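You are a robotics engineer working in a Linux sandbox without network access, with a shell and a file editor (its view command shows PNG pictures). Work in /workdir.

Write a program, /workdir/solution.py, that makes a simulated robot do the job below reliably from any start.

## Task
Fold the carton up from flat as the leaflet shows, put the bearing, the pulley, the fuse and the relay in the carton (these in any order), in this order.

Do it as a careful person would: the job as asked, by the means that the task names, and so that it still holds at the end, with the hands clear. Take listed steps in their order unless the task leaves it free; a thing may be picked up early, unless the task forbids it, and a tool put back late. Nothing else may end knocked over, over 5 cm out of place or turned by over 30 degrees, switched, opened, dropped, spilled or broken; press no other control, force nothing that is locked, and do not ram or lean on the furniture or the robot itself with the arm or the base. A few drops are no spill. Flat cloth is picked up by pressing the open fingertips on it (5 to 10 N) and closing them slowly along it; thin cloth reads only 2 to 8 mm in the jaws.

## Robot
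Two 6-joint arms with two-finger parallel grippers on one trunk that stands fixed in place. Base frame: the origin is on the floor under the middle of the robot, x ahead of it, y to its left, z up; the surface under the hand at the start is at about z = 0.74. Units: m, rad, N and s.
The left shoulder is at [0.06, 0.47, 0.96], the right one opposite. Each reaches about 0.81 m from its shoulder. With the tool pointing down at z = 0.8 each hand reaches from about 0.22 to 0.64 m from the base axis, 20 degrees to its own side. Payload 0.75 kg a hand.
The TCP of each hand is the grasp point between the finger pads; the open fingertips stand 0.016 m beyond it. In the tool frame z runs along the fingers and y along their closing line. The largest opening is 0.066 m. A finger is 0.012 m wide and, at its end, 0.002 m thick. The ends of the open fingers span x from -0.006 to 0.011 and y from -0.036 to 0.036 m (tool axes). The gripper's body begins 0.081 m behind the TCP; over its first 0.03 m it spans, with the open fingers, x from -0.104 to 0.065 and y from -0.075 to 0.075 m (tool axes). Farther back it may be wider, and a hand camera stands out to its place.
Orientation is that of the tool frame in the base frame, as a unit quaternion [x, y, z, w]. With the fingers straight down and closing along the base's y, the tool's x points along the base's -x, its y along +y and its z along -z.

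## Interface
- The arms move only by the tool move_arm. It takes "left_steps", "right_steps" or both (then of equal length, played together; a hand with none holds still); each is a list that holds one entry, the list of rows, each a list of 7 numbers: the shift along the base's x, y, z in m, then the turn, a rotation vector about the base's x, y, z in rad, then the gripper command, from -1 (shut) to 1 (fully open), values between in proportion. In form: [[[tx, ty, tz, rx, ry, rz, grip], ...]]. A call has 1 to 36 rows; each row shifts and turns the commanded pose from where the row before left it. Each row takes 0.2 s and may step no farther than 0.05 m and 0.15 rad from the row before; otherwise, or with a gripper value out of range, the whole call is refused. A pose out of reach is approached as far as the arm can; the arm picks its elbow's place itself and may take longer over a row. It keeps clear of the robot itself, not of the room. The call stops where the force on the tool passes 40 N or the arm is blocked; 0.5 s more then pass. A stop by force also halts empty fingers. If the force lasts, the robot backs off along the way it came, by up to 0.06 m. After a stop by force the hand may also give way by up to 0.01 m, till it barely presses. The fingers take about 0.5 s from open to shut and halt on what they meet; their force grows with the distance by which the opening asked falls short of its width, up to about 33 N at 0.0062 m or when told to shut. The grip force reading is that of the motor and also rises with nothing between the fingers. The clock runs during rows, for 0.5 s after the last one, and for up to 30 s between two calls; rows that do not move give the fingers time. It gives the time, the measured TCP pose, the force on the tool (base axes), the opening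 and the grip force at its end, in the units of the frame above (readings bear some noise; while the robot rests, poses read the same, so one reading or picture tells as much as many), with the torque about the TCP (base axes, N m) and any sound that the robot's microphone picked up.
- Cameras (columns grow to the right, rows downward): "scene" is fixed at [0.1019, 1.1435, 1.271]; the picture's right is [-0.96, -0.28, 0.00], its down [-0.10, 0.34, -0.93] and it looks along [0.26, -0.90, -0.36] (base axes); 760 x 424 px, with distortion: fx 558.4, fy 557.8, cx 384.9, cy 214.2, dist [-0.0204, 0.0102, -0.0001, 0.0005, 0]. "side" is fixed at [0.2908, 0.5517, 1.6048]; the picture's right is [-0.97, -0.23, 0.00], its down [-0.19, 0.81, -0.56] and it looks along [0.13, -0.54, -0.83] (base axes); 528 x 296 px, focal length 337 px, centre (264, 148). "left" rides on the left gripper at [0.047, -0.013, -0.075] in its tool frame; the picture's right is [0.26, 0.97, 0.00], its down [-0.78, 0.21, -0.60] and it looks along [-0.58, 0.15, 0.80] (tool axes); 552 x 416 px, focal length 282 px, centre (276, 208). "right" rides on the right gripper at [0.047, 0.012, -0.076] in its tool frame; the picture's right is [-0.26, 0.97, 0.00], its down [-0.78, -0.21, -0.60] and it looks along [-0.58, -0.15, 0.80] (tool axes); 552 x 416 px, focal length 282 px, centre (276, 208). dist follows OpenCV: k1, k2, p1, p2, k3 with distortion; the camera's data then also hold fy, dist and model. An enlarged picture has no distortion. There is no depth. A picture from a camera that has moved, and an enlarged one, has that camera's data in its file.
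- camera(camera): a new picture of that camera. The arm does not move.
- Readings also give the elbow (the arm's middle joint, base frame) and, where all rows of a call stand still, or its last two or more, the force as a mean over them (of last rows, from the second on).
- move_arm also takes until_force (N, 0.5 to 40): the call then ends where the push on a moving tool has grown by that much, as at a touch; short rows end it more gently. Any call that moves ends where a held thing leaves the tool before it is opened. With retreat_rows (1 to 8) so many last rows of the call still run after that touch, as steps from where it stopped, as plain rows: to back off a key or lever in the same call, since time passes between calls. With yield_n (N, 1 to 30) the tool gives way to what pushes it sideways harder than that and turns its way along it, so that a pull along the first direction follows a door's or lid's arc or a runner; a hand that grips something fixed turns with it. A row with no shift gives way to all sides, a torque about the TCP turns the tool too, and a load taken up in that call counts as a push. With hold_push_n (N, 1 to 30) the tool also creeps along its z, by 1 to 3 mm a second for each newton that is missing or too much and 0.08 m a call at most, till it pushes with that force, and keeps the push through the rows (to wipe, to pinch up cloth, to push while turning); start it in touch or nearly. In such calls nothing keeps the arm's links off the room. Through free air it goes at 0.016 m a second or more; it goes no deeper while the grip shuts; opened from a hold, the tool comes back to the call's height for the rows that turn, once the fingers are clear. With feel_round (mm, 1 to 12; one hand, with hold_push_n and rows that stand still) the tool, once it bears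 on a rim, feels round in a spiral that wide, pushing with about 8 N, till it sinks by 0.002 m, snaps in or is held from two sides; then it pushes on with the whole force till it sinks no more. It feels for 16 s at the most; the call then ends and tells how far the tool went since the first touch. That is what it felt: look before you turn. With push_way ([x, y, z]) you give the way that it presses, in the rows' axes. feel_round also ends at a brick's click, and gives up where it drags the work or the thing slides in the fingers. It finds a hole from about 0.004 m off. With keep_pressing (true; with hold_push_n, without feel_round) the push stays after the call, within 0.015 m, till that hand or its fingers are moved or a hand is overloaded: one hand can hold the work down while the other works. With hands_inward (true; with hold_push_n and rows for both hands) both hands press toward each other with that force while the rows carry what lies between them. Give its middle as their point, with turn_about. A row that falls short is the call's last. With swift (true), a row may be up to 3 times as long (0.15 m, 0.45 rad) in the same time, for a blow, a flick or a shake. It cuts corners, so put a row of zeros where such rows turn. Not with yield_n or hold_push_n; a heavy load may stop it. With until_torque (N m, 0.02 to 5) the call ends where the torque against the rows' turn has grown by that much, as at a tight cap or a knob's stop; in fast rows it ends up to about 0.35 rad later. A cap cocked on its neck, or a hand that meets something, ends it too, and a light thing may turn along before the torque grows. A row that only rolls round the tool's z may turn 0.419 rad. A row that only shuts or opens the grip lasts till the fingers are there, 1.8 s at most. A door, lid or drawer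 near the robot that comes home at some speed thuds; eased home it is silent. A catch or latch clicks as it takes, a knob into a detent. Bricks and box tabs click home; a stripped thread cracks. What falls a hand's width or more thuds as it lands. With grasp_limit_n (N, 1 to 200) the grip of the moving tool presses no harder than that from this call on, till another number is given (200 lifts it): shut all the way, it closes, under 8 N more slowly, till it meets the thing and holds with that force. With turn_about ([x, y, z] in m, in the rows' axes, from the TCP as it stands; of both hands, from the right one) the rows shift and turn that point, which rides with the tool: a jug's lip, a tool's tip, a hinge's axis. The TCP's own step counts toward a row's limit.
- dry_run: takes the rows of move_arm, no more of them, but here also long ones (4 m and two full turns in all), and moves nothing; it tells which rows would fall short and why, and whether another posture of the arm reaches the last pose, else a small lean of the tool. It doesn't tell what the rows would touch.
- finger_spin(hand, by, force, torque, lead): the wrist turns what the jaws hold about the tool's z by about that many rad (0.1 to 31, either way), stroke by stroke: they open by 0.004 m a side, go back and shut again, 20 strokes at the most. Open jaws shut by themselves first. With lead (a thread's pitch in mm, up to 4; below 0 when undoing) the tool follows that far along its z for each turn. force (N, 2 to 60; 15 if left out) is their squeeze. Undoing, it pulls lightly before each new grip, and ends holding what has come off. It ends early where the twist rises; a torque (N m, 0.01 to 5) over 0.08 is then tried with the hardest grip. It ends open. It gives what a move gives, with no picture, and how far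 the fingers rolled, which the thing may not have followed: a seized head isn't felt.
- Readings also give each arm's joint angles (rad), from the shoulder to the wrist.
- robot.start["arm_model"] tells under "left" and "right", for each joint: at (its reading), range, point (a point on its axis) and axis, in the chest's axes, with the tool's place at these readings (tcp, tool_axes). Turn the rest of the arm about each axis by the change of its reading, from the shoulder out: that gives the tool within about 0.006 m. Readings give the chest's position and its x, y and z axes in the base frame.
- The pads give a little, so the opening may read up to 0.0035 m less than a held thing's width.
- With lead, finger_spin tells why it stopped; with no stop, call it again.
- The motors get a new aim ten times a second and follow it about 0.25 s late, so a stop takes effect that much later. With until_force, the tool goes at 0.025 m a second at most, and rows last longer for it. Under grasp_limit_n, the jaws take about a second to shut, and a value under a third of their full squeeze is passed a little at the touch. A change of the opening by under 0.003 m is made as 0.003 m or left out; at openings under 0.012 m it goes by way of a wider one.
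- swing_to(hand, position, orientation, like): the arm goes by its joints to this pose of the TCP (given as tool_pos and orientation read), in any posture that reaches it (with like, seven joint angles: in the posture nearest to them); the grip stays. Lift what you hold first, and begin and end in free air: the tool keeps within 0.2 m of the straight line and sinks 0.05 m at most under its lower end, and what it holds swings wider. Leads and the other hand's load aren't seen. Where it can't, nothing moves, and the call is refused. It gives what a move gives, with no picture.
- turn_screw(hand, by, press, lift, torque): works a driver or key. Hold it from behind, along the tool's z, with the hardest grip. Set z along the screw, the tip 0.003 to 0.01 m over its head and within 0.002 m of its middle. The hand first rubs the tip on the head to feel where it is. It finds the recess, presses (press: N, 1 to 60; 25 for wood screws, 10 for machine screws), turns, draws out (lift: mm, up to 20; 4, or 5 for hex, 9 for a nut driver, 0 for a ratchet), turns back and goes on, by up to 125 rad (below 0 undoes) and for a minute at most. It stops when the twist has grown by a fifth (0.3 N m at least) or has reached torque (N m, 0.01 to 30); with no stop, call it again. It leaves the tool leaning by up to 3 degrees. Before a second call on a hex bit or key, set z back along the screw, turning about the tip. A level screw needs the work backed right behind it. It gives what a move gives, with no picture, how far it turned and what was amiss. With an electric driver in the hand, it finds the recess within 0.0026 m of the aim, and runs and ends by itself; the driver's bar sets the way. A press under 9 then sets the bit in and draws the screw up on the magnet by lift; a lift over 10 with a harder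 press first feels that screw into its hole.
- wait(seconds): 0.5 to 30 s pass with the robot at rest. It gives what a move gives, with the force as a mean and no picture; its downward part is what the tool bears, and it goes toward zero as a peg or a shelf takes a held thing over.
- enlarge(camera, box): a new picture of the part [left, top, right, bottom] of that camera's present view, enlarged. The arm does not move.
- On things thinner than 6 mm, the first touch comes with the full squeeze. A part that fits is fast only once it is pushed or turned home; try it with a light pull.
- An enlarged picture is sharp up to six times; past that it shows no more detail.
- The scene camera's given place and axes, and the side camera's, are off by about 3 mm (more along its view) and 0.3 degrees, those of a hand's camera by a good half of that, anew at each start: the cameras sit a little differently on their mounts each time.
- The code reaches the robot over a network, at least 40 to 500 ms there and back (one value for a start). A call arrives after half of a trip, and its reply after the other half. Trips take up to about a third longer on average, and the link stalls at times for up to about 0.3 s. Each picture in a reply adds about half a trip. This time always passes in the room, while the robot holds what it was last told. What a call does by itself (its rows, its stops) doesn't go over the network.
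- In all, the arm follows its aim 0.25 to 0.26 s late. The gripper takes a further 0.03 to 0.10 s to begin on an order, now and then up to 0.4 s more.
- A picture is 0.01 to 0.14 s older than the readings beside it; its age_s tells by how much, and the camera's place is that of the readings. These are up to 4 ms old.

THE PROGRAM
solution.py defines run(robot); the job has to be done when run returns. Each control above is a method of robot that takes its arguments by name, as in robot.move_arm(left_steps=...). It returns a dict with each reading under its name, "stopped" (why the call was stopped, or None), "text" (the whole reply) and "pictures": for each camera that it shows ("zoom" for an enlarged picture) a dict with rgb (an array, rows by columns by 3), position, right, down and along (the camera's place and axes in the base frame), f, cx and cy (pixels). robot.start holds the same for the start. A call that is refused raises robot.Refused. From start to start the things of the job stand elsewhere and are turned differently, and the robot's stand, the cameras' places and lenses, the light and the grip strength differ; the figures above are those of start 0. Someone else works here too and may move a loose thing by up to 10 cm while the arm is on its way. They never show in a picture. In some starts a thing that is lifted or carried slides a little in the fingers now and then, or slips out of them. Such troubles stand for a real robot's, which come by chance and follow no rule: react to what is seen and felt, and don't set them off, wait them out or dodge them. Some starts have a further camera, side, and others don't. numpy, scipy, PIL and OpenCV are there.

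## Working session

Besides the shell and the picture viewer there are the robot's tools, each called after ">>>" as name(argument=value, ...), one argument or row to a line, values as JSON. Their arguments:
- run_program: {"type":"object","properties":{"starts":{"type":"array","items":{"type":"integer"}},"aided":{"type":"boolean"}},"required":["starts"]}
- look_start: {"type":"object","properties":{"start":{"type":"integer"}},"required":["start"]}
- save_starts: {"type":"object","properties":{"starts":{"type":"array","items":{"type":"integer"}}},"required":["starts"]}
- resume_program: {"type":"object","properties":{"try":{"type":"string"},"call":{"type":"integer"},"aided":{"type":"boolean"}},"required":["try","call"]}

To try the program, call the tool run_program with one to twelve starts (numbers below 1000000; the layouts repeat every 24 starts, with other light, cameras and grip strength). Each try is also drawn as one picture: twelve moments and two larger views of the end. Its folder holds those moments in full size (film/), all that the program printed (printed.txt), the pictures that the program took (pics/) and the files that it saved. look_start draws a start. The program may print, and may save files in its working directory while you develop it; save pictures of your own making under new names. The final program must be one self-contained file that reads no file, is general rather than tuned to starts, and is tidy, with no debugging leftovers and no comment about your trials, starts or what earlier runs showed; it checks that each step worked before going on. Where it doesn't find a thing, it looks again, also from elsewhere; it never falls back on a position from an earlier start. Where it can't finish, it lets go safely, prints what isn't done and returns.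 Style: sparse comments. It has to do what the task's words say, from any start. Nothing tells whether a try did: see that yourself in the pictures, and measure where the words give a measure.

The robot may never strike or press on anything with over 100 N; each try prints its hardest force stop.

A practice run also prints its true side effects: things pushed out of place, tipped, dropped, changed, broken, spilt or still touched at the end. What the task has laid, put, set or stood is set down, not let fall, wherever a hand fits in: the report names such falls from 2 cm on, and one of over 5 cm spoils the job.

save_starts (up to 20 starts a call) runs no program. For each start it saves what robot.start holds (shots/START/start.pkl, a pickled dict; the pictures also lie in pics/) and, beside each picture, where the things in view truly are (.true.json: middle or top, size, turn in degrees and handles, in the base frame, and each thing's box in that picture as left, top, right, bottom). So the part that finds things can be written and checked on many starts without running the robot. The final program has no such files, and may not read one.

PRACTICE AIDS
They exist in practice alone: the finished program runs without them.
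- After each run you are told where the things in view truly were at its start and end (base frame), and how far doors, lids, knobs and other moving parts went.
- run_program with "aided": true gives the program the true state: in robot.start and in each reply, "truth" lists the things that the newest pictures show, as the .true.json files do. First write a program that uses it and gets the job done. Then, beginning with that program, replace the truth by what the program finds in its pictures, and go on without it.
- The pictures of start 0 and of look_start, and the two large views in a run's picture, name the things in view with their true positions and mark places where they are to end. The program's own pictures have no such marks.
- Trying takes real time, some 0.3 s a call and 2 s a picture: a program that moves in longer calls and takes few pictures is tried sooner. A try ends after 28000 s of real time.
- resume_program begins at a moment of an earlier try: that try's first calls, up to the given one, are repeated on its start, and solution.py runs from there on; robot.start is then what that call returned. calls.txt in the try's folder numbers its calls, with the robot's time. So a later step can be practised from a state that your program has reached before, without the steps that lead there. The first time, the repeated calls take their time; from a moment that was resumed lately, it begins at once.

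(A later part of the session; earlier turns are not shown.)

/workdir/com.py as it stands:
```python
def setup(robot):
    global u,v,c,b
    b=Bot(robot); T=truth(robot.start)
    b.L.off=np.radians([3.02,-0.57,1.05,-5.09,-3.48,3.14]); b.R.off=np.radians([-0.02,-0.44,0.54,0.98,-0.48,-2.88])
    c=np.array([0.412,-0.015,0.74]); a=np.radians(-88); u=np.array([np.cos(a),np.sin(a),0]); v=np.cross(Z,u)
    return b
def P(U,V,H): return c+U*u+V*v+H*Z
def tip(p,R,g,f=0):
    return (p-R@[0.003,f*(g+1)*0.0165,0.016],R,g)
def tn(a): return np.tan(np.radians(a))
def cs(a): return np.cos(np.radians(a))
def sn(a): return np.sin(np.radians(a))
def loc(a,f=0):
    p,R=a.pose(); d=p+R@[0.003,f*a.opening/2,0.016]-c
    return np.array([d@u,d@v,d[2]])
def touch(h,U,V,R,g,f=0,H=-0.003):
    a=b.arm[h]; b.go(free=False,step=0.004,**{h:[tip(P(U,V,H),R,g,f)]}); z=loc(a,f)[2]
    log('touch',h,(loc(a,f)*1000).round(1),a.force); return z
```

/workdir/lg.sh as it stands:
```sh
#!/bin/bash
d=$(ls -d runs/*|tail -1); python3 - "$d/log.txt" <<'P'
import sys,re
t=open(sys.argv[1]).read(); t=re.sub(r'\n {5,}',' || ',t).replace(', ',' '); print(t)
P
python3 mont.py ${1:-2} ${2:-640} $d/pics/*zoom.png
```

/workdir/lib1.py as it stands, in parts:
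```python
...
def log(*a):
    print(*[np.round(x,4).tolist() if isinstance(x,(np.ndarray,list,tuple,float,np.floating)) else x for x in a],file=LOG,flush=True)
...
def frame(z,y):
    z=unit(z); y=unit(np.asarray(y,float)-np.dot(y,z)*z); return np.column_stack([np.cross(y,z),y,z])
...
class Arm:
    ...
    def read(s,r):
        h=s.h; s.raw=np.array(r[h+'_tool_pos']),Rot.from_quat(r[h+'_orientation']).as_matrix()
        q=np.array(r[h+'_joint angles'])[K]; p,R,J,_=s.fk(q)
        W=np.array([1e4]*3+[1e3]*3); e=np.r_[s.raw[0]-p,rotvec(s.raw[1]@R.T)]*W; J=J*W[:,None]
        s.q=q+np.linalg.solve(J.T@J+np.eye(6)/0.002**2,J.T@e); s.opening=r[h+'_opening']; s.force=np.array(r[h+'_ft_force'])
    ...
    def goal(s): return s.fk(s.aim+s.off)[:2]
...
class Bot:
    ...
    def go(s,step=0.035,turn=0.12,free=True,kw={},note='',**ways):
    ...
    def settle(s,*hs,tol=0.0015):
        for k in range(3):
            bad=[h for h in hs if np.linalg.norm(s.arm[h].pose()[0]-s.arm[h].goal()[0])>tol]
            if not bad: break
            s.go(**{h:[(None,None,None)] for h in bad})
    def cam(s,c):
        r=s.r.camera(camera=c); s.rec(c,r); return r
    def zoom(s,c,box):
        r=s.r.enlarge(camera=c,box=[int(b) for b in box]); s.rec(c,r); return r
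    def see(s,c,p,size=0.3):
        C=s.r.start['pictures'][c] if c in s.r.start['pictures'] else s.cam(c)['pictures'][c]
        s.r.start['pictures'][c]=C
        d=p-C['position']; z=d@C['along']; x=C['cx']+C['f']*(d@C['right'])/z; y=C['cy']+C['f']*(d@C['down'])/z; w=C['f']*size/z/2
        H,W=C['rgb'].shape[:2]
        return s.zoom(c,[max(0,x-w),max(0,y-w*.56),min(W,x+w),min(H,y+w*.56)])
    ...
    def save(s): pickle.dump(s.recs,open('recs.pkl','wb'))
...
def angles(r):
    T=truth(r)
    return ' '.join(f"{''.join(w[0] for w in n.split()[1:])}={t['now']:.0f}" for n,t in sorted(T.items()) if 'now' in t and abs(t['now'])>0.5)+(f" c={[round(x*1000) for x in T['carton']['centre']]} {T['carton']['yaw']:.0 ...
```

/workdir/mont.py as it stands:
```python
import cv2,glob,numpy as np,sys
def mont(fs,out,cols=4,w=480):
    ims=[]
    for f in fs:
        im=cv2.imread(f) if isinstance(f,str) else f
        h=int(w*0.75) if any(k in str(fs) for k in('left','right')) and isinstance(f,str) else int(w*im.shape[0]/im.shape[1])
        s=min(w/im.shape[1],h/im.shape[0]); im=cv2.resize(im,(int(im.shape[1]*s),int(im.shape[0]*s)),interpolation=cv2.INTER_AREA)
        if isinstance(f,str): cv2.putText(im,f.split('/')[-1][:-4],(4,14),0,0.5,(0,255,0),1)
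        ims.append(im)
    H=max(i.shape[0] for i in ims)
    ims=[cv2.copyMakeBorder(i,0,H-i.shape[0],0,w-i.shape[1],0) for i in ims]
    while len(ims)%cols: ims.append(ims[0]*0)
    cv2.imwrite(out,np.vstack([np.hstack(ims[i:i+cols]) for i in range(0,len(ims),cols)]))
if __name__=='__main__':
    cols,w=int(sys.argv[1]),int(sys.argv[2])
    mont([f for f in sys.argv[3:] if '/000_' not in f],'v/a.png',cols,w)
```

```bash
cd /workdir; ./lg.sh 3 400
```

```text
touch right [-21.3 0.5 3.7] [-7.4 -9.2 7.2]
hold r err [-1.4 -1.7 -0.4] F [6 11 10] || c=[412 -17 741] -88 0
touch left [-246.8 -0.7 2.6] [-8.9 4.8 11.0]
 -0.24 0 at [-238.1 -0.9 1.4] [-0.0 0.0 -5.0]  c=[412 -18 741] -88 0
 -0.234 0 at [-234.2 0.7 0.1] [-7.0 2.0 6.0]  c=[412 -18 741] -88 0
 -0.228 0 at [-233.6 2.0 0.2] [-7.0 7.0 5.0]  c=[412 -18 741] -88 0
 -0.228 0.002 at [-233.1 4.9 2.7] [4.0 3.0 -8.0]  c=[412 -18 741] -88 0
 -0.2279 0.004 at [-226.6 -1.0 5.3] [1.0 -1.0 -7.0] low=1 c=[412 -19 741] -88 0
 -0.2278 0.006 at [-226.7 1.4 8.4] [4.0 -2.0 -7.0] low=1 c=[412 -19 741] -88 0
 -0.2277 0.008 at [-226.6 -0.9 9.6] [7.0 -2.0 -7.0] low=1 c=[412 -19 741] -88 0
 -0.2275 0.01 at [-226.8 -1.5 10.5] [6.0 -1.0 -7.0] low=1 c=[412 -19 741] -88 0
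 -0.2269 0.015 at [-225.5 -1.5 15.3] [7.0 -1.0 -7.0] low=1 c=[412 -19 741] -88 0
 -0.2249 0.025 at [-224.4 -1.3 25.6] [7.0 -1.0 -7.0] low=1 c=[412 -19 741] -88 0
 -0.26 0.03 at [-259.4 -1.2 30.9] [7.0 -1.0 -8.0] low=1 c=[412 -19 741] -88 0
touch left [-248.0 0.4 2.6] [-3.2 2.9 12.8]
 -0.24 0 at [-247.8 0.4 0.0] [-15.0 12.0 14.0] low=1 c=[412 -19 741] -88 0
 -0.234 0 at [-243.9 3.6 0.1] [-11.0 10.0 11.0] low=1 c=[412 -19 741] -88 0
 -0.228 0 at [-238.5 5.5 0.4] [-10.0 11.0 12.0] low=1 c=[412 -19 741] -88 0
 -0.228 0.002 at [-232.8 4.6 0.7] [-2.0 5.0 4.0] low=1 c=[412 -20 741] -88 0
 -0.2279 0.004 at [-232.8 4.3 2.2] [8.0 -2.0 -7.0] low=2 c=[412 -20 741] -88 0
 -0.2278 0.006 at [-232.3 3.1 3.3] [6.0 -1.0 -8.0] low=2 lwt=1 c=[412 -20 741] -88 0
 -0.2277 0.008 at [-232.1 2.1 5.7] [4.0 -1.0 -7.0] liw=1 low=3 lwt=1 c=[412 -20 741] -88 0
 -0.2275 0.01 at [-231.7 1.5 8.0] [-1.0 2.0 -7.0] liw=1 low=4 lwt=2 c=[412 -20 741] -88 0
 -0.2269 0.015 at [-231.2 1.2 12.2] [-0.0 2.0 -7.0] liw=2 low=5 lwt=2 c=[412 -20 741] -88 0
 -0.2249 0.025 at [-229.3 1.4 22.2] [-3.0 3.0 -8.0] liw=4 low=7 lwt=5 c=[412 -20 741] -88 0
 -0.26 0.03 at [-259.8 1.5 30.3] [7.0 -4.0 -6.0]  c=[412 -20 741] -88 0
touch left [-247.4 2.1 2.6] [-5.0 3.5 6.5]
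 -0.24 0 at [-239.7 0.2 0.8] [-8.0 4.0 2.0]  c=[412 -20 741] -88 0
 -0.234 0 at [-234.1 0.5 0.8] [-7.0 4.0 3.0]  c=[412 -20 741] -88 0
 -0.228 0 at [-231.8 0.3 -0.2] [-9.0 8.0 3.0]  c=[412 -20 741] -88 0
 -0.228 0.002 at [-231.5 0.4 -0.2] [-1.0 2.0 -6.0]  c=[412 -20 741] -88 0
 -0.2279 0.004 at [-231.1 1.6 1.8] [3.0 0.0 -7.0] low=1 c=[412 -21 741] -88 0
 -0.2278 0.006 at [-231.2 1.7 5.0] [0.0 1.0 -7.0] low=2 lwt=1 c=[412 -21 741] -88 0
 -0.2277 0.008 at [-231.3 1.7 6.9] [7.0 -2.0 -6.0] liw=1 low=3 lwt=1 c=[412 -21 741] -88 0
 -0.2275 0.01 at [-231.1 1.5 8.8] [8.0 -2.0 -7.0] liw=1 low=3 lwt=1 c=[412 -21 741] -88 0
 -0.2269 0.015 at [-226.9 0.1 15.3] [0.0 0.0 -7.0] liw=1 lwt=1 c=[412 -21 741] -88 0
 -0.2249 0.025 at [-226.3 0.1 24.6] [1.0 -0.0 -7.0] liw=1 lwt=1 c=[412 -21 741] -88 0
 -0.26 0.03 at [-259.6 1.8 30.7] [8.0 -6.0 -5.0] liw=1 lwt=1 c=[412 -21 741] -88 0
```

```bash
cd /workdir
cat > e4.py <<'E'
def run(robot):
    b=setup(robot); b.cam('side')
    RH=frame(-Z-tn(35)*u,-v); U0=-.03
    RL=frame(-Z+tn(22)*v+tn(20)*u,v)
    b.go(right=[tip(P(0.03,.04,.15),RH,-1),tip(P(-.01,.04,.02),RH,-1)],left=[tip(P(-.1,-.142,.15),RL,1,-1),tip(P(U0,-.142,.018),RL,1,-1)],note='app')
    b.settle('left','right')
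    h=touch('right',-.01,.04,RH,-1,H=0.001)
    b.R.push=-20*Z
    b.go(right=[tip(P(-.01,.04,h),RH,-1)],free=False,note='hold')
    h=touch('left',U0,-.142,RL,1,-1,H=0.001)
    def st(pts,n='',step=.008):
        b.go(left=[tip(P(U0,V,h+H),RL,1,-1) for V,H in pts],free=False,step=step); log(n,'at',((loc(b.L,-1)-[0,0,h])*1000).round(1),b.L.force.round(),angles(b.last))
    def arc(a,r): return (-.077-r*cs(a),r*sn(a))
    st([(-.132,0)],step=.004); b.L.push=4*v; st([(-.132,0)])
    for a in (15,30,45,60):
        b.L.push=4*(cs(a)*v-sn(a)*Z); st([arc(a-7,.055),arc(a,.055)],a)
    b.see('scene',P(-.03,-.1,.03),.3)
    b.L.push=0*v; st([arc(55,.08),(-.155,.04)],'off')
    b.see('scene',P(-.03,-.1,.03),.3)
    for A in (90,120,150):
        st([(-.15,.006),arc(10,.04)]+[arc(a,.042) for a in range(20,A+1,10)],A)
        st([arc(a,.042) for a in range(A,29,-10)]+[(-.15,.02)],'off')
    b.see('scene',P(-.03,-.1,.03),.3)
    for k in range(2): b.last=robot.wait(seconds=10); log(angles(b.last))
    b.save()
E
cat lib1.py com.py e4.py > solution.py
```

```text
(no output)
```

>>> run_program(
  starts=[4],
  aided=true,
)

```text
start 4: the program ran to its end; ended at 67 s after 24 calls; force stops 0; side effects: carton45 is still touched; picture: runs/014_start4/film.png
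truly, at the start (base frame, m): carton middle [0.412, -0.015, 0.741], turned -88.0 degrees; bearing middle [0.458, 0.274, 0.75], turned 107.0 degrees; carton inside top [0.416, -0.014, 0.743], turned -88.0 degrees; pulley middle [0.488, 0.381, 0.755], turned 166.0 degrees; fuse middle [0.283, -0.354, 0.754], turned 149.0 degrees; relay middle [0.627, -0.362, 0.756], turned 27.0 degrees; carton left front ear middle [0.302, 0.131, 0.741], turned to 0.0 degrees (shut 90.0, open 0.0); carton left outer wall middle [0.407, 0.133, 0.741], turned to 0.0 degrees (shut 90.0, open 0.0); carton left wall top middle [0.405, 0.165, 0.741], turned to 0.0 degrees (shut 90.0, open 0.0); carton left inner wall middle [0.404, 0.197, 0.741], turned to 0.0 degrees (shut 90.0, open 0.0); carton right front ear middle [0.314, -0.168, 0.741], turned to 0.0 degrees (shut 90.0, open 0.0); carton front wall middle [0.307, -0.019, 0.741], turned to 0.0 degrees (shut 90.0, open 0.0); carton right outer wall middle [0.418, -0.162, 0.741], turned to 0.0 degrees (shut 90.0, open 0.0); carton right wall top middle [0.42, -0.194, 0.741], turned to 0.0 degrees (shut 90.0, open 0.0); carton right inner wall middle [0.421, -0.226, 0.741], turned to 0.0 degrees (shut 90.0, open 0.0); carton left back ear middle [0.511, 0.139, 0.741], turned to 0.0 degrees (shut 90.0, open 0.0)
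truly, at the end (base frame, m): carton middle [0.411, -0.02, 0.741], turned -88.0 degrees; bearing middle [0.458, 0.274, 0.75], turned 107.0 degrees; carton inside top [0.415, -0.02, 0.743], turned -88.0 degrees; pulley middle [0.488, 0.381, 0.755], turned 166.0 degrees; fuse middle [0.283, -0.354, 0.754], turned 149.0 degrees; relay middle [0.627, -0.362, 0.756], turned 27.0 degrees; carton front wall middle [0.305, -0.024, 0.741], turned to -0.0 degrees (shut 90.0, open 0.0); carton back wall middle [0.517, -0.016, 0.742], turned to 0.2 degrees (shut 90.0, open 0.0); carton left front ear middle [0.301, 0.125, 0.742], turned to 0.0 degrees (shut 90.0, open 0.0); carton left outer wall middle [0.405, 0.127, 0.742], turned to 0.7 degrees (shut 90.0, open 0.0); carton right outer wall middle [0.417, -0.167, 0.741], turned to 0.0 degrees (shut 90.0, open 0.0); carton left back ear middle [0.509, 0.134, 0.742], turned to 0.0 degrees (shut 90.0, open 0.0); carton right back ear middle [0.521, -0.165, 0.742], turned to 0.1 degrees (shut 90.0, open 0.0); carton left wall top middle [0.404, 0.16, 0.742], turned to -0.0 degrees (shut 90.0, open 0.0); carton right wall top middle [0.418, -0.2, 0.742], turned to -0.0 degrees (shut 90.0, open 0.0); carton right front ear middle [0.313, -0.174, 0.742], turned to 0.1 degrees (shut 90.0, open 0.0)
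truly, parts that move: carton left front ear turns from 90 (shut) to 0 (open) degrees: 0 at the start, 0 to 0 on the way, 0 at the end; carton left outer wall turns from 90 (shut) to 0 (open) degrees: 0 at the start, 0 to 0.8 on the way, 0.7 at the end; carton left wall top turns from 90 (shut) to 0 (open) degrees: 0 at the start, 0 to 0 on the way, -0 at the end; carton left inner wall turns from 90 (shut) to 0 (open) degrees: 0 at the start, 0 to 0 on the way, -0 at the end; carton right front ear turns from 90 (shut) to 0 (open) degrees: 0 at the start, 0 to 0.1 on the way, 0.1 at the end; carton front wall turns from 90 (shut) to 0 (open) degrees: 0 at the start, 0 to 0 on the way, -0 at the end; carton right outer wall turns from 90 (shut) to 0 (open) degrees: 0 at the start, 0 to 0 on the way, 0 at the end; carton right wall top turns from 90 (shut) to 0 (open) degrees: 0 at the start, 0 to 0 on the way, -0 at the end
```

```bash
cd /workdir; ./lg.sh 3 500
```

```text
app r err [-0.8 -0.4 -1.5] F [-8 -6 4]
app l err [-1.8 2.1 -2.1] F [-3 6 4] || c=[412 -15 741] -88 0
touch right [-10.1 42.0 5.3] [-7.5 -7.0 8.5]
hold r err [-0.7 -4.3 0.0] F [5 8 17] || low=1 c=[412 -18 741] -88 0
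touch left [-29.7 -142.0 5.6] [-7.8 14.7 18.0]
 at [-26.9 -136.6 3.1] [-2.0 2.0 -2.0] low=1 c=[412 -19 741] -88 0
 at [-33.6 -116.2 3.1] [-6.0 5.0 5.0] low=1 c=[412 -19 741] -88 0
15 at [-39.1 -109.1 14.3] [2.0 -4.0 -6.0] low=1 c=[412 -19 741] -88 0
30 at [-40.1 -107.2 24.0] [0.0 -0.0 -7.0] low=1 c=[412 -19 741] -88 0
45 at [-39.9 -101.8 32.9] [0.0 -0.0 -7.0] low=1 c=[412 -19 741] -88 0
60 at [-39.0 -95.4 40.2] [0.0 -0.0 -6.0] low=1 c=[412 -19 741] -88 0
off at [-28.9 -155.5 39.2] [0.0 -2.0 4.0] low=1 c=[411 -19 741] -88 0
90 at [-29.8 -76.5 40.6] [-6.0 9.0 3.0] low=1 c=[411 -19 741] -88 0
off at [-28.9 -150.6 17.5] [5.0 -9.0 -6.0] low=1 c=[411 -19 741] -88 0
120 at [-30.8 -55.6 35.3] [-4.0 6.0 3.0] low=1 c=[411 -19 741] -88 0
off at [-30.4 -150.3 18.0] [4.0 -7.0 -7.0] low=1 c=[411 -19 741] -88 0
150 at [-30.8 -40.8 19.3] [-5.0 7.0 4.0] low=1 c=[411 -20 741] -88 0
off at [-30.1 -150.6 17.5] [3.0 -8.0 -6.0] low=1 c=[411 -20 741] -88 0
low=1 c=[411 -20 741] -88 0
low=1 c=[411 -20 741] -88 0
```

View /workdir/v/a.png

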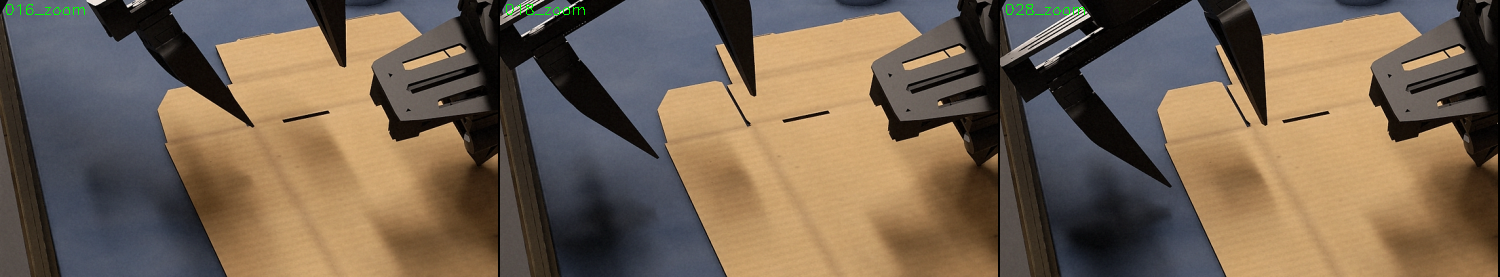

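```bash
cd /workdir; python3 - <<'E'
s=open('e4.py').read()
s=s.replace("    st([(-.132,0)],step=.004); b.L.push=4*v; st([(-.132,0)])\n","""    for f,z in ((2,4),(4,3),(6,2)):
        b.L.push=f*v-z*Z; st([(-.138,0)])
""").replace("b.L.push=4*(cs(a)*v-sn(a)*Z); st([arc(a-7,.055),arc(a,.055)],a)","b.L.push=5*(cs(a)*v-sn(a)*Z); st([arc(a-7,.06),arc(a,.06)],a)").replace("-.142","-.145").replace("RL,1,-1,H=0.001","RL,1,-1,H=0.002")
open('e4.py','w').write(s)
E
cat lib1.py com.py e4.py > solution.py
```

```text
(no output)
```

>>> run_program(
  starts=[4],
  aided=true,
)

```text
start 4: the program ran to its end; ended at 68 s after 25 calls; force stops 0; side effects: carton45 is still touched; picture: runs/015_start4/film.png
truly, at the start (base frame, m): carton middle [0.412, -0.015, 0.741], turned -88.0 degrees; bearing middle [0.458, 0.274, 0.75], turned 107.0 degrees; carton inside top [0.416, -0.014, 0.743], turned -88.0 degrees; pulley middle [0.488, 0.381, 0.755], turned 166.0 degrees; fuse middle [0.283, -0.354, 0.754], turned 149.0 degrees; relay middle [0.627, -0.362, 0.756], turned 27.0 degrees; carton left front ear middle [0.302, 0.131, 0.741], turned to 0.0 degrees (shut 90.0, open 0.0); carton left outer wall middle [0.407, 0.133, 0.741], turned to 0.0 degrees (shut 90.0, open 0.0); carton left wall top middle [0.405, 0.165, 0.741], turned to 0.0 degrees (shut 90.0, open 0.0); carton left inner wall middle [0.404, 0.197, 0.741], turned to 0.0 degrees (shut 90.0, open 0.0); carton right front ear middle [0.314, -0.168, 0.741], turned to 0.0 degrees (shut 90.0, open 0.0); carton front wall middle [0.307, -0.019, 0.741], turned to 0.0 degrees (shut 90.0, open 0.0); carton right outer wall middle [0.418, -0.162, 0.741], turned to 0.0 degrees (shut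 90.0, open 0.0); carton right wall top middle [0.42, -0.194, 0.741], turned to 0.0 degrees (shut 90.0, open 0.0); carton right inner wall middle [0.421, -0.226, 0.741], turned to 0.0 degrees (shut 90.0, open 0.0); carton left back ear middle [0.511, 0.139, 0.741], turned to 0.0 degrees (shut 90.0, open 0.0)
truly, at the end (base frame, m): carton middle [0.413, -0.022, 0.741], turned -89.0 degrees; bearing middle [0.458, 0.274, 0.75], turned 107.0 degrees; carton inside top [0.417, -0.022, 0.743], turned -89.0 degrees; pulley middle [0.488, 0.381, 0.755], turned 166.0 degrees; fuse middle [0.283, -0.354, 0.754], turned 149.0 degrees; relay middle [0.627, -0.362, 0.756], turned 27.0 degrees; carton front wall middle [0.307, -0.024, 0.741], turned to -0.0 degrees (shut 90.0, open 0.0); carton back wall middle [0.518, -0.02, 0.742], turned to 0.4 degrees (shut 90.0, open 0.0); carton left front ear middle [0.306, 0.126, 0.742], turned to 0.0 degrees (shut 90.0, open 0.0); carton left outer wall middle [0.41, 0.125, 0.742], turned to 0.1 degrees (shut 90.0, open 0.0); carton right outer wall middle [0.415, -0.17, 0.742], turned to 0.6 degrees (shut 90.0, open 0.0); carton left back ear middle [0.514, 0.129, 0.742], turned to 0.2 degrees (shut 90.0, open 0.0); carton right back ear middle [0.519, -0.17, 0.742], turned to 0.2 degrees (shut 90.0, open 0.0); carton left wall top middle [0.409, 0.158, 0.742], turned to -0.0 degrees (shut 90.0, open 0.0); carton right wall top middle [0.416, -0.202, 0.742], turned to -0.0 degrees (shut 90.0, open 0.0); carton right front ear middle [0.311, -0.173, 0.742], turned to 0.1 degrees (shut 90.0, open 0.0)
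truly, parts that move: carton left front ear turns from 90 (shut) to 0 (open) degrees: 0 at the start, 0 to 0 on the way, 0 at the end; carton left outer wall turns from 90 (shut) to 0 (open) degrees: 0 at the start, 0 to 0.2 on the way, 0.1 at the end; carton left wall top turns from 90 (shut) to 0 (open) degrees: 0 at the start, 0 to 0 on the way, -0 at the end; carton left inner wall turns from 90 (shut) to 0 (open) degrees: 0 at the start, 0 to 0 on the way, -0 at the end; carton right front ear turns from 90 (shut) to 0 (open) degrees: 0 at the start, 0 to 0.2 on the way, 0.1 at the end; carton front wall turns from 90 (shut) to 0 (open) degrees: 0 at the start, 0 to 0.1 on the way, -0 at the end; carton right outer wall turns from 90 (shut) to 0 (open) degrees: 0 at the start, 0 to 0.8 on the way, 0.6 at the end; carton right wall top turns from 90 (shut) to 0 (open) degrees: 0 at the start, 0 to 0 on the way, -0 at the end
```

```bash
cd /workdir; ./lg.sh 3 500
```

```text
app r err [-0.8 -0.1 -1.2] F [-7 -6 4]
app l err [-1.3 1.4 -2.0] F [-3 6 4] || c=[412 -15 741] -88 0
touch right [-9.9 42.4 5.3] [-7.9 -8.4 8.0]
hold r err [-1.2 -4.8 -0.1] F [7 9 17] || row=1 c=[411 -19 741] -88 0
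touch left [-27.6 -144.7 5.7] [-3.6 7.5 9.5]
 at [-27.2 -144.2 0.0] [-8.0 4.0 8.0] row=1 c=[411 -19 741] -88 0
 at [-27.8 -140.6 -0.0] [-13.0 7.0 12.0] row=1 c=[411 -19 741] -88 0
 at [-30.1 -136.4 0.0] [-6.0 -10.0 -2.0] row=1 c=[413 -21 741] -89 0
15 at [-44.0 -106.1 14.4] [1.0 -2.0 -6.0] row=1 c=[413 -21 741] -89 0
30 at [-43.2 -106.2 26.1] [0.0 -0.0 -7.0] row=1 c=[413 -21 741] -89 0
45 at [-41.9 -101.1 36.3] [-0.0 0.0 -7.0] row=1 c=[413 -21 741] -89 0
60 at [-41.1 -95.0 44.7] [-0.0 -1.0 -7.0] row=1 c=[413 -21 741] -89 0
off at [-29.3 -154.2 39.7] [0.0 -1.0 4.0] row=1 c=[413 -21 741] -89 0
90 at [-30.9 -75.9 41.5] [-6.0 8.0 2.0] row=1 c=[413 -21 741] -89 0
off at [-29.8 -149.9 18.8] [4.0 -9.0 -7.0] row=1 c=[413 -21 741] -89 0
120 at [-30.8 -55.3 36.2] [-4.0 7.0 3.0] row=1 c=[413 -21 741] -89 0
off at [-30.0 -149.6 19.2] [4.0 -8.0 -6.0] row=1 c=[413 -22 741] -89 0
150 at [-30.7 -40.0 21.0] [-5.0 8.0 4.0] row=1 c=[413 -22 741] -89 0
off at [-29.5 -149.4 18.9] [5.0 -9.0 -6.0] row=1 c=[413 -22 741] -89 0
row=1 c=[413 -22 741] -89 0
row=1 c=[413 -22 741] -89 0
```

View /workdir/v/a.png

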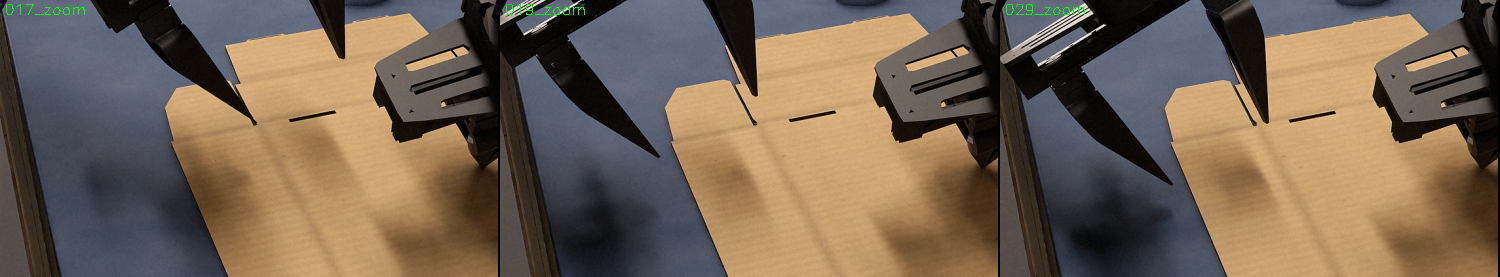

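```bash
cd /workdir; ls; cat lib1.py; cat com.py; cat e4.py; cat lg.sh
```

```text
com.py
e1.py
e2.py
e3.py
e4.py
e5.py
fit0.py
kin0.py
lg.sh
lib0.py
lib1.py
mont.py
pics
rect.py
runs
shots
solution.py
start0
t1.py
t2.py
t3.py
t4.py
t5.py
t6.py
t7.py
v
import numpy as np, json, pickle, time, cv2
from scipy.spatial.transform import Rotation as Rot
LOG=open('log.txt','w')
def log(*a):
    print(*[np.round(x,4).tolist() if isinstance(x,(np.ndarray,list,tuple,float,np.floating)) else x for x in a],file=LOG,flush=True)
Z=np.array([0,0,1.])
def unit(v):
    v=np.asarray(v,float); return v/np.linalg.norm(v)
def frame(z,y):
    z=unit(z); y=unit(np.asarray(y,float)-np.dot(y,z)*z); return np.column_stack([np.cross(y,z),y,z])
def rot(w): return Rot.from_rotvec(w).as_matrix()
def rotvec(R): return Rot.from_matrix(R).as_rotvec()
K=[0,1,3,4,5,6]
BAND=np.array([.0027,.013,.006,.004,.004,.004]); SAG=np.array([0,2.0,1.6,2.5,6,0])/1000; KP=np.array([43,265,227,10,37,10.])
class Arm:
    def __init__(s,start,h):
        m=start['arm_model'][h]; s.h=h
        C=np.array(start['chest axes']).T; o=np.array(start['chest position'])
        s.at=np.array(m['at'])[K]; s.pt=np.array(m['point'])[K]@C.T+o; s.ax=np.array(m['axis'])[K]@C.T; s.ax/=np.linalg.norm(s.ax,axis=1)[:,None]
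        s.tcp=C@m['tcp']+o; s.R=Rot.from_matrix(C@np.array(m['tool_axes']).T).as_matrix(); s.lim=np.array(m['range'])[K]
        s.off=np.zeros(6); s.read(start); s.cmd=s.fk(s.q-s.sag(s.q))[:2]; s.push=np.zeros(3); s.aim=s.q.copy(); s.sgn=np.zeros(6); s.bias=np.zeros(6); s.grip=float(np.clip(s.opening/0.033-1,-1,1))
    def read(s,r):
        h=s.h; s.raw=np.array(r[h+'_tool_pos']),Rot.from_quat(r[h+'_orientation']).as_matrix()
        q=np.array(r[h+'_joint angles'])[K]; p,R,J,_=s.fk(q)
        W=np.array([1e4]*3+[1e3]*3); e=np.r_[s.raw[0]-p,rotvec(s.raw[1]@R.T)]*W; J=J*W[:,None]
        s.q=q+np.linalg.solve(J.T@J+np.eye(6)/0.002**2,J.T@e); s.opening=r[h+'_opening']; s.force=np.array(r[h+'_ft_force'])
    def sag(s,q):
        p,R,J,P=s.fk(q); t=np.zeros(6)
        for m,c,n in((0.8,(P[1]+P[2])/2,2),(0.9,P[3],3),(0.9,p-0.11*R[:,2],6)):
            t[:n]+=np.sum(J[3:].T[:n]*np.cross(c-P[:n],[0,0,-9.81*m]),1)
        return t*SAG
    def pose(s): return s.fk(s.q+s.off)[:2]
    def goal(s): return s.fk(s.aim+s.off)[:2]
    def fk(s,q):
        R=np.eye(3); t=np.zeros(3); A=[];P=[]
        E=Rot.from_rotvec(s.ax*(q-s.at)[:,None]).as_matrix()
        for i in range(6):
            A.append(R@s.ax[i]); P.append(R@s.pt[i]+t)
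            t=t+R@(s.pt[i]-E[i]@s.pt[i]); R=R@E[i]
        p=R@s.tcp+t; A=np.array(A); P=np.array(P)
        return p,R@s.R,np.vstack([np.cross(A,p-P).T,A.T]),P
    def ik(s,p,R,q=None):
        q=(s.at if q is None else q).copy()
        for i in range(60):
            a,B,J,_=s.fk(q); e=np.r_[p-a,rotvec(R@B.T)]
            W=np.array([1,1,1,.2,.2,.2]); J=J*W[:,None]; e=e*W
            if np.linalg.norm(e)<1e-4: break
            d=np.linalg.solve(J.T@J+1e-4*np.eye(6),J.T@e); q=np.clip(q+d/max(1,abs(d).max()/0.3),s.lim[:,0],s.lim[:,1])
        return q,np.linalg.norm(e)
    def rows(s,way,step,turn):
        p,R=s.goal(); out=[]; ref=s.q.copy()
        for P,S,g in way:
            P=p if P is None else np.asarray(P,float); S=R if S is None else S
            s.grip=s.grip if g is None else g
            w=rotvec(S@R.T); n=max(1,int(np.ceil(max(np.linalg.norm(P-p)/step,np.linalg.norm(w)/turn)-1e-6)))
            for t in np.arange(1,n+1)/n:
                q,e=s.ik(p+t*(P-p),rot(t*w)@R,s.aim+s.off); q=q-s.off
                if e>1e-3: raise RuntimeError(f'UNREACH {s.h} {P} {e} {q}')
                d=q-ref; mv=np.abs(d)>0.0015; s.sgn[mv]=np.sign(d[mv]); ref[mv]=q[mv]; s.aim=q
                a,B=s.fk(q+BAND*s.sgn+s.bias-s.sag(q)+s.fk(q)[2][:3].T@s.push/KP)[:2]
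                dp=a-s.cmd[0]; dw=rotvec(B@s.cmd[1].T); m=int(np.ceil(max(np.linalg.norm(dp)/0.049,np.linalg.norm(dw)/0.148,1e-3)))
                out+=[[*map(float,dp/m),*map(float,dw/m),float(s.grip)]]*m; s.cmd=a,B
            p,R=P,S
        return out
class Bot:
    def __init__(s,robot):
        s.r=robot; s.last=robot.start; s.recs=[]
        s.arm={h:Arm(robot.start,h) for h in('left','right')}; s.L,s.R=s.arm['left'],s.arm['right']
    def go(s,step=0.035,turn=0.12,free=True,kw={},note='',**ways):
        q0={h:s.arm[h].q.copy() for h in ways}
        rows={h:s.arm[h].rows(w,step,turn) for h,w in ways.items()}
        n=max(map(len,rows.values()))
        for h in rows: rows[h]+=[[0.]*6+[s.arm[h].grip]]*(n-len(rows[h]))
        for i in range(0,n,36):
            s.last=s.r.move_arm(**{h+'_steps':[rows[h][i:i+36]] for h in rows},**kw)
            if s.last['stopped']:
                log('STOP',s.last['stopped'][:90]); break
        for a in s.arm.values(): a.read(s.last)
        if s.last['stopped']:
            for h in rows: a=s.arm[h]; a.cmd=a.raw; a.aim=a.q.copy()
        for h in rows:
            a=s.arm[h]; p,R=a.pose(); P,S=a.goal()
            if free:
                mv=np.abs(a.q-q0[h])>0.002; a.bias+=np.clip(a.aim-a.q,-.012,.012)*np.where(mv,0.5,0.7)
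            if note: log(note,h[0],'err',((p-P)*1000).round(1),'F',a.force.round().astype(int))
        extra=[l for l in s.last['text'].split('\n') if not l.startswith(('t:','left','right','chest','stop'))]
        if extra: log('  TXT',' | '.join(extra))
        if 'truth' in s.last and note: log('     ',angles(s.last))
        return s.last
    def settle(s,*hs,tol=0.0015):
        for k in range(3):
            bad=[h for h in hs if np.linalg.norm(s.arm[h].pose()[0]-s.arm[h].goal()[0])>tol]
            if not bad: break
            s.go(**{h:[(None,None,None)] for h in bad})
    def cam(s,c):
        r=s.r.camera(camera=c); s.rec(c,r); return r
    def zoom(s,c,box):
        r=s.r.enlarge(camera=c,box=[int(b) for b in box]); s.rec(c,r); return r
    def see(s,c,p,size=0.3):
        C=s.r.start['pictures'][c] if c in s.r.start['pictures'] else s.cam(c)['pictures'][c]
        s.r.start['pictures'][c]=C
        d=p-C['position']; z=d@C['along']; x=C['cx']+C['f']*(d@C['right'])/z; y=C['cy']+C['f']*(d@C['down'])/z; w=C['f']*size/z/2
        H,W=C['rgb'].shape[:2]
        return s.zoom(c,[max(0,x-w),max(0,y-w*.56),min(W,x+w),min(H,y+w*.56)])
    def rec(s,c,r):
        s.recs.append((c,{k:v for k,v in r.items()},{h:(a.q,a.pose()) for h,a in s.arm.items()}))
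    def save(s): pickle.dump(s.recs,open('recs.pkl','wb'))
def truth(r): return {t['name']:t for t in r.get('truth',[])}
def angles(r):
    T=truth(r)
    return ' '.join(f"{''.join(w[0] for w in n.split()[1:])}={t['now']:.0f}" for n,t in sorted(T.items()) if 'now' in t and abs(t['now'])>0.5)+(f" c={[round(x*1000) for x in T['carton']['centre']]} {T['carton']['yaw']:.0f} {T['carton']['tilt']}" if 'carton' in T else '')
def setup(robot):
    global u,v,c,b
    b=Bot(robot); T=truth(robot.start)
    b.L.off=np.radians([3.02,-0.57,1.05,-5.09,-3.48,3.14]); b.R.off=np.radians([-0.02,-0.44,0.54,0.98,-0.48,-2.88])
    c=np.array([0.412,-0.015,0.74]); a=np.radians(-88); u=np.array([np.cos(a),np.sin(a),0]); v=np.cross(Z,u)
    return b
def P(U,V,H): return c+U*u+V*v+H*Z
def tip(p,R,g,f=0):
    return (p-R@[0.003,f*(g+1)*0.0165,0.016],R,g)
def tn(a): return np.tan(np.radians(a))
def cs(a): return np.cos(np.radians(a))
def sn(a): return np.sin(np.radians(a))
def loc(a,f=0):
    p,R=a.pose(); d=p+R@[0.003,f*a.opening/2,0.016]-c
    return np.array([d@u,d@v,d[2]])
def touch(h,U,V,R,g,f=0,H=-0.003):
    a=b.arm[h]; b.go(free=False,step=0.004,**{h:[tip(P(U,V,H),R,g,f)]}); z=loc(a,f)[2]
    log('touch',h,(loc(a,f)*1000).round(1),a.force); return z
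def run(robot):
    b=setup(robot); b.cam('side')
    RH=frame(-Z-tn(35)*u,-v); U0=-.03
    RL=frame(-Z+tn(22)*v+tn(20)*u,v)
    b.go(right=[tip(P(0.03,.04,.15),RH,-1),tip(P(-.01,.04,.02),RH,-1)],left=[tip(P(-.1,-.145,.15),RL,1,-1),tip(P(U0,-.145,.018),RL,1,-1)],note='app')
    b.settle('left','right')
    h=touch('right',-.01,.04,RH,-1,H=0.001)
    b.R.push=-20*Z
    b.go(right=[tip(P(-.01,.04,h),RH,-1)],free=False,note='hold')
    h=touch('left',U0,-.145,RL,1,-1,H=0.002)
    def st(pts,n='',step=.008):
        b.go(left=[tip(P(U0,V,h+H),RL,1,-1) for V,H in pts],free=False,step=step); log(n,'at',((loc(b.L,-1)-[0,0,h])*1000).round(1),b.L.force.round(),angles(b.last))
    def arc(a,r): return (-.077-r*cs(a),r*sn(a))
    for f,z in ((2,4),(4,3),(6,2)):
        b.L.push=f*v-z*Z; st([(-.138,0)])
    for a in (15,30,45,60):
        b.L.push=5*(cs(a)*v-sn(a)*Z); st([arc(a-7,.06),arc(a,.06)],a)
    b.see('scene',P(-.03,-.1,.03),.3)
    b.L.push=0*v; st([arc(55,.08),(-.155,.04)],'off')
    b.see('scene',P(-.03,-.1,.03),.3)
    for A in (90,120,150):
        st([(-.15,.006),arc(10,.04)]+[arc(a,.042) for a in range(20,A+1,10)],A)
        st([arc(a,.042) for a in range(A,29,-10)]+[(-.15,.02)],'off')
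    b.see('scene',P(-.03,-.1,.03),.3)
    for k in range(2): b.last=robot.wait(seconds=10); log(angles(b.last))
    b.save()
#!/bin/bash
d=$(ls -d runs/*|tail -1); python3 - "$d/log.txt" <<'P'
import sys,re
t=open(sys.argv[1]).read(); t=re.sub(r'\n {5,}',' || ',t).replace(', ',' '); print(t)
P
python3 mont.py ${1:-2} ${2:-640} $d/pics/*zoom.png
```

View /workdir/start0/pics/000_scene.png

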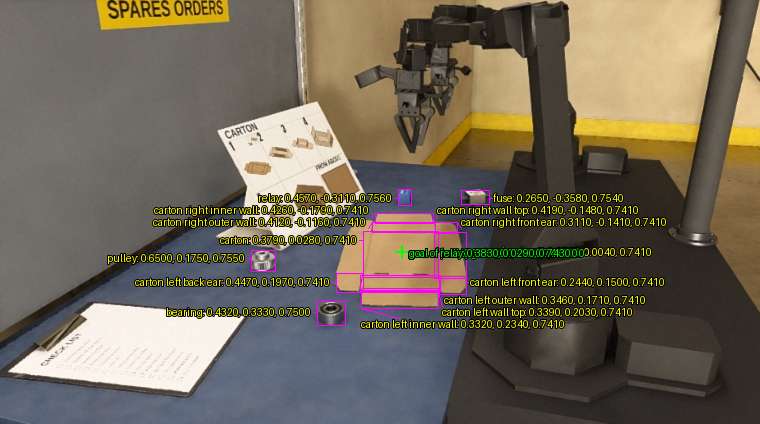

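```bash
cd /workdir; cat > e6.py <<'E'
def run(robot):
    b=setup(robot); b.cam('side'); U0=-.05; a=b.L
    def R(t): return frame(-Z*cs(t)-v*sn(t),v)
    Vi=-.0725
    b.go(left=[tip(P(U0,Vi,.12),R(-3),1,1),tip(P(U0,Vi,.02),R(-3),1,1)],note='app')
    b.settle('left')
    b.go(left=[tip(P(U0,Vi,.006),R(-3),1,1)],free=False,step=.004,note='down')
    a.push=-6*Z
    b.go(left=[tip(P(U0,Vi,.005),R(-3),1,1)],free=False,step=.004,note='press')
    log(loc(a,1)*1000,loc(a,-1)*1000)
    b.zoom('left',[100,100,452,416]); b.see('scene',P(U0,-.1,.02),.25)
    g=.058/.033-1
    c0=a.goal()
    b.go(left=[(None,None,g)]*4,free=False,note='close'); log(a.opening,b.last['left_gripper_force'])
    a.push=-12*Z
    g=.055/.033-1
    b.go(left=[(None,None,g)]*4,free=False,note='close'); log(a.opening,b.last['left_gripper_force'])
    b.zoom('left',[100,100,452,416])
    pi=loc(a,1); log(pi*1000); go_=a.opening/.033-1
    for t in (2,7,15,25,35,45):
        p,S,_=tip(P(*pi),R(t),go_,1)
        b.go(left=[(p,S,g)],free=False,turn=.04,note=str(t)); log(a.opening,b.last['left_gripper_force'])
        if t in(15,45): b.see('scene',P(U0,-.1,.02),.25)
    a.push=0*Z
    b.go(left=[(None,None,1)]*3,free=False,note='open')
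    b.go(left=[(a.goal()[0]+.06*Z,None,1)],free=False,note='up')
    b.see('scene',P(U0,-.1,.02),.25)
    b.last=robot.wait(seconds=10); log(angles(b.last))
    b.save()
E
cat lib1.py com.py e6.py > solution.py
```

```text
(no output)
```

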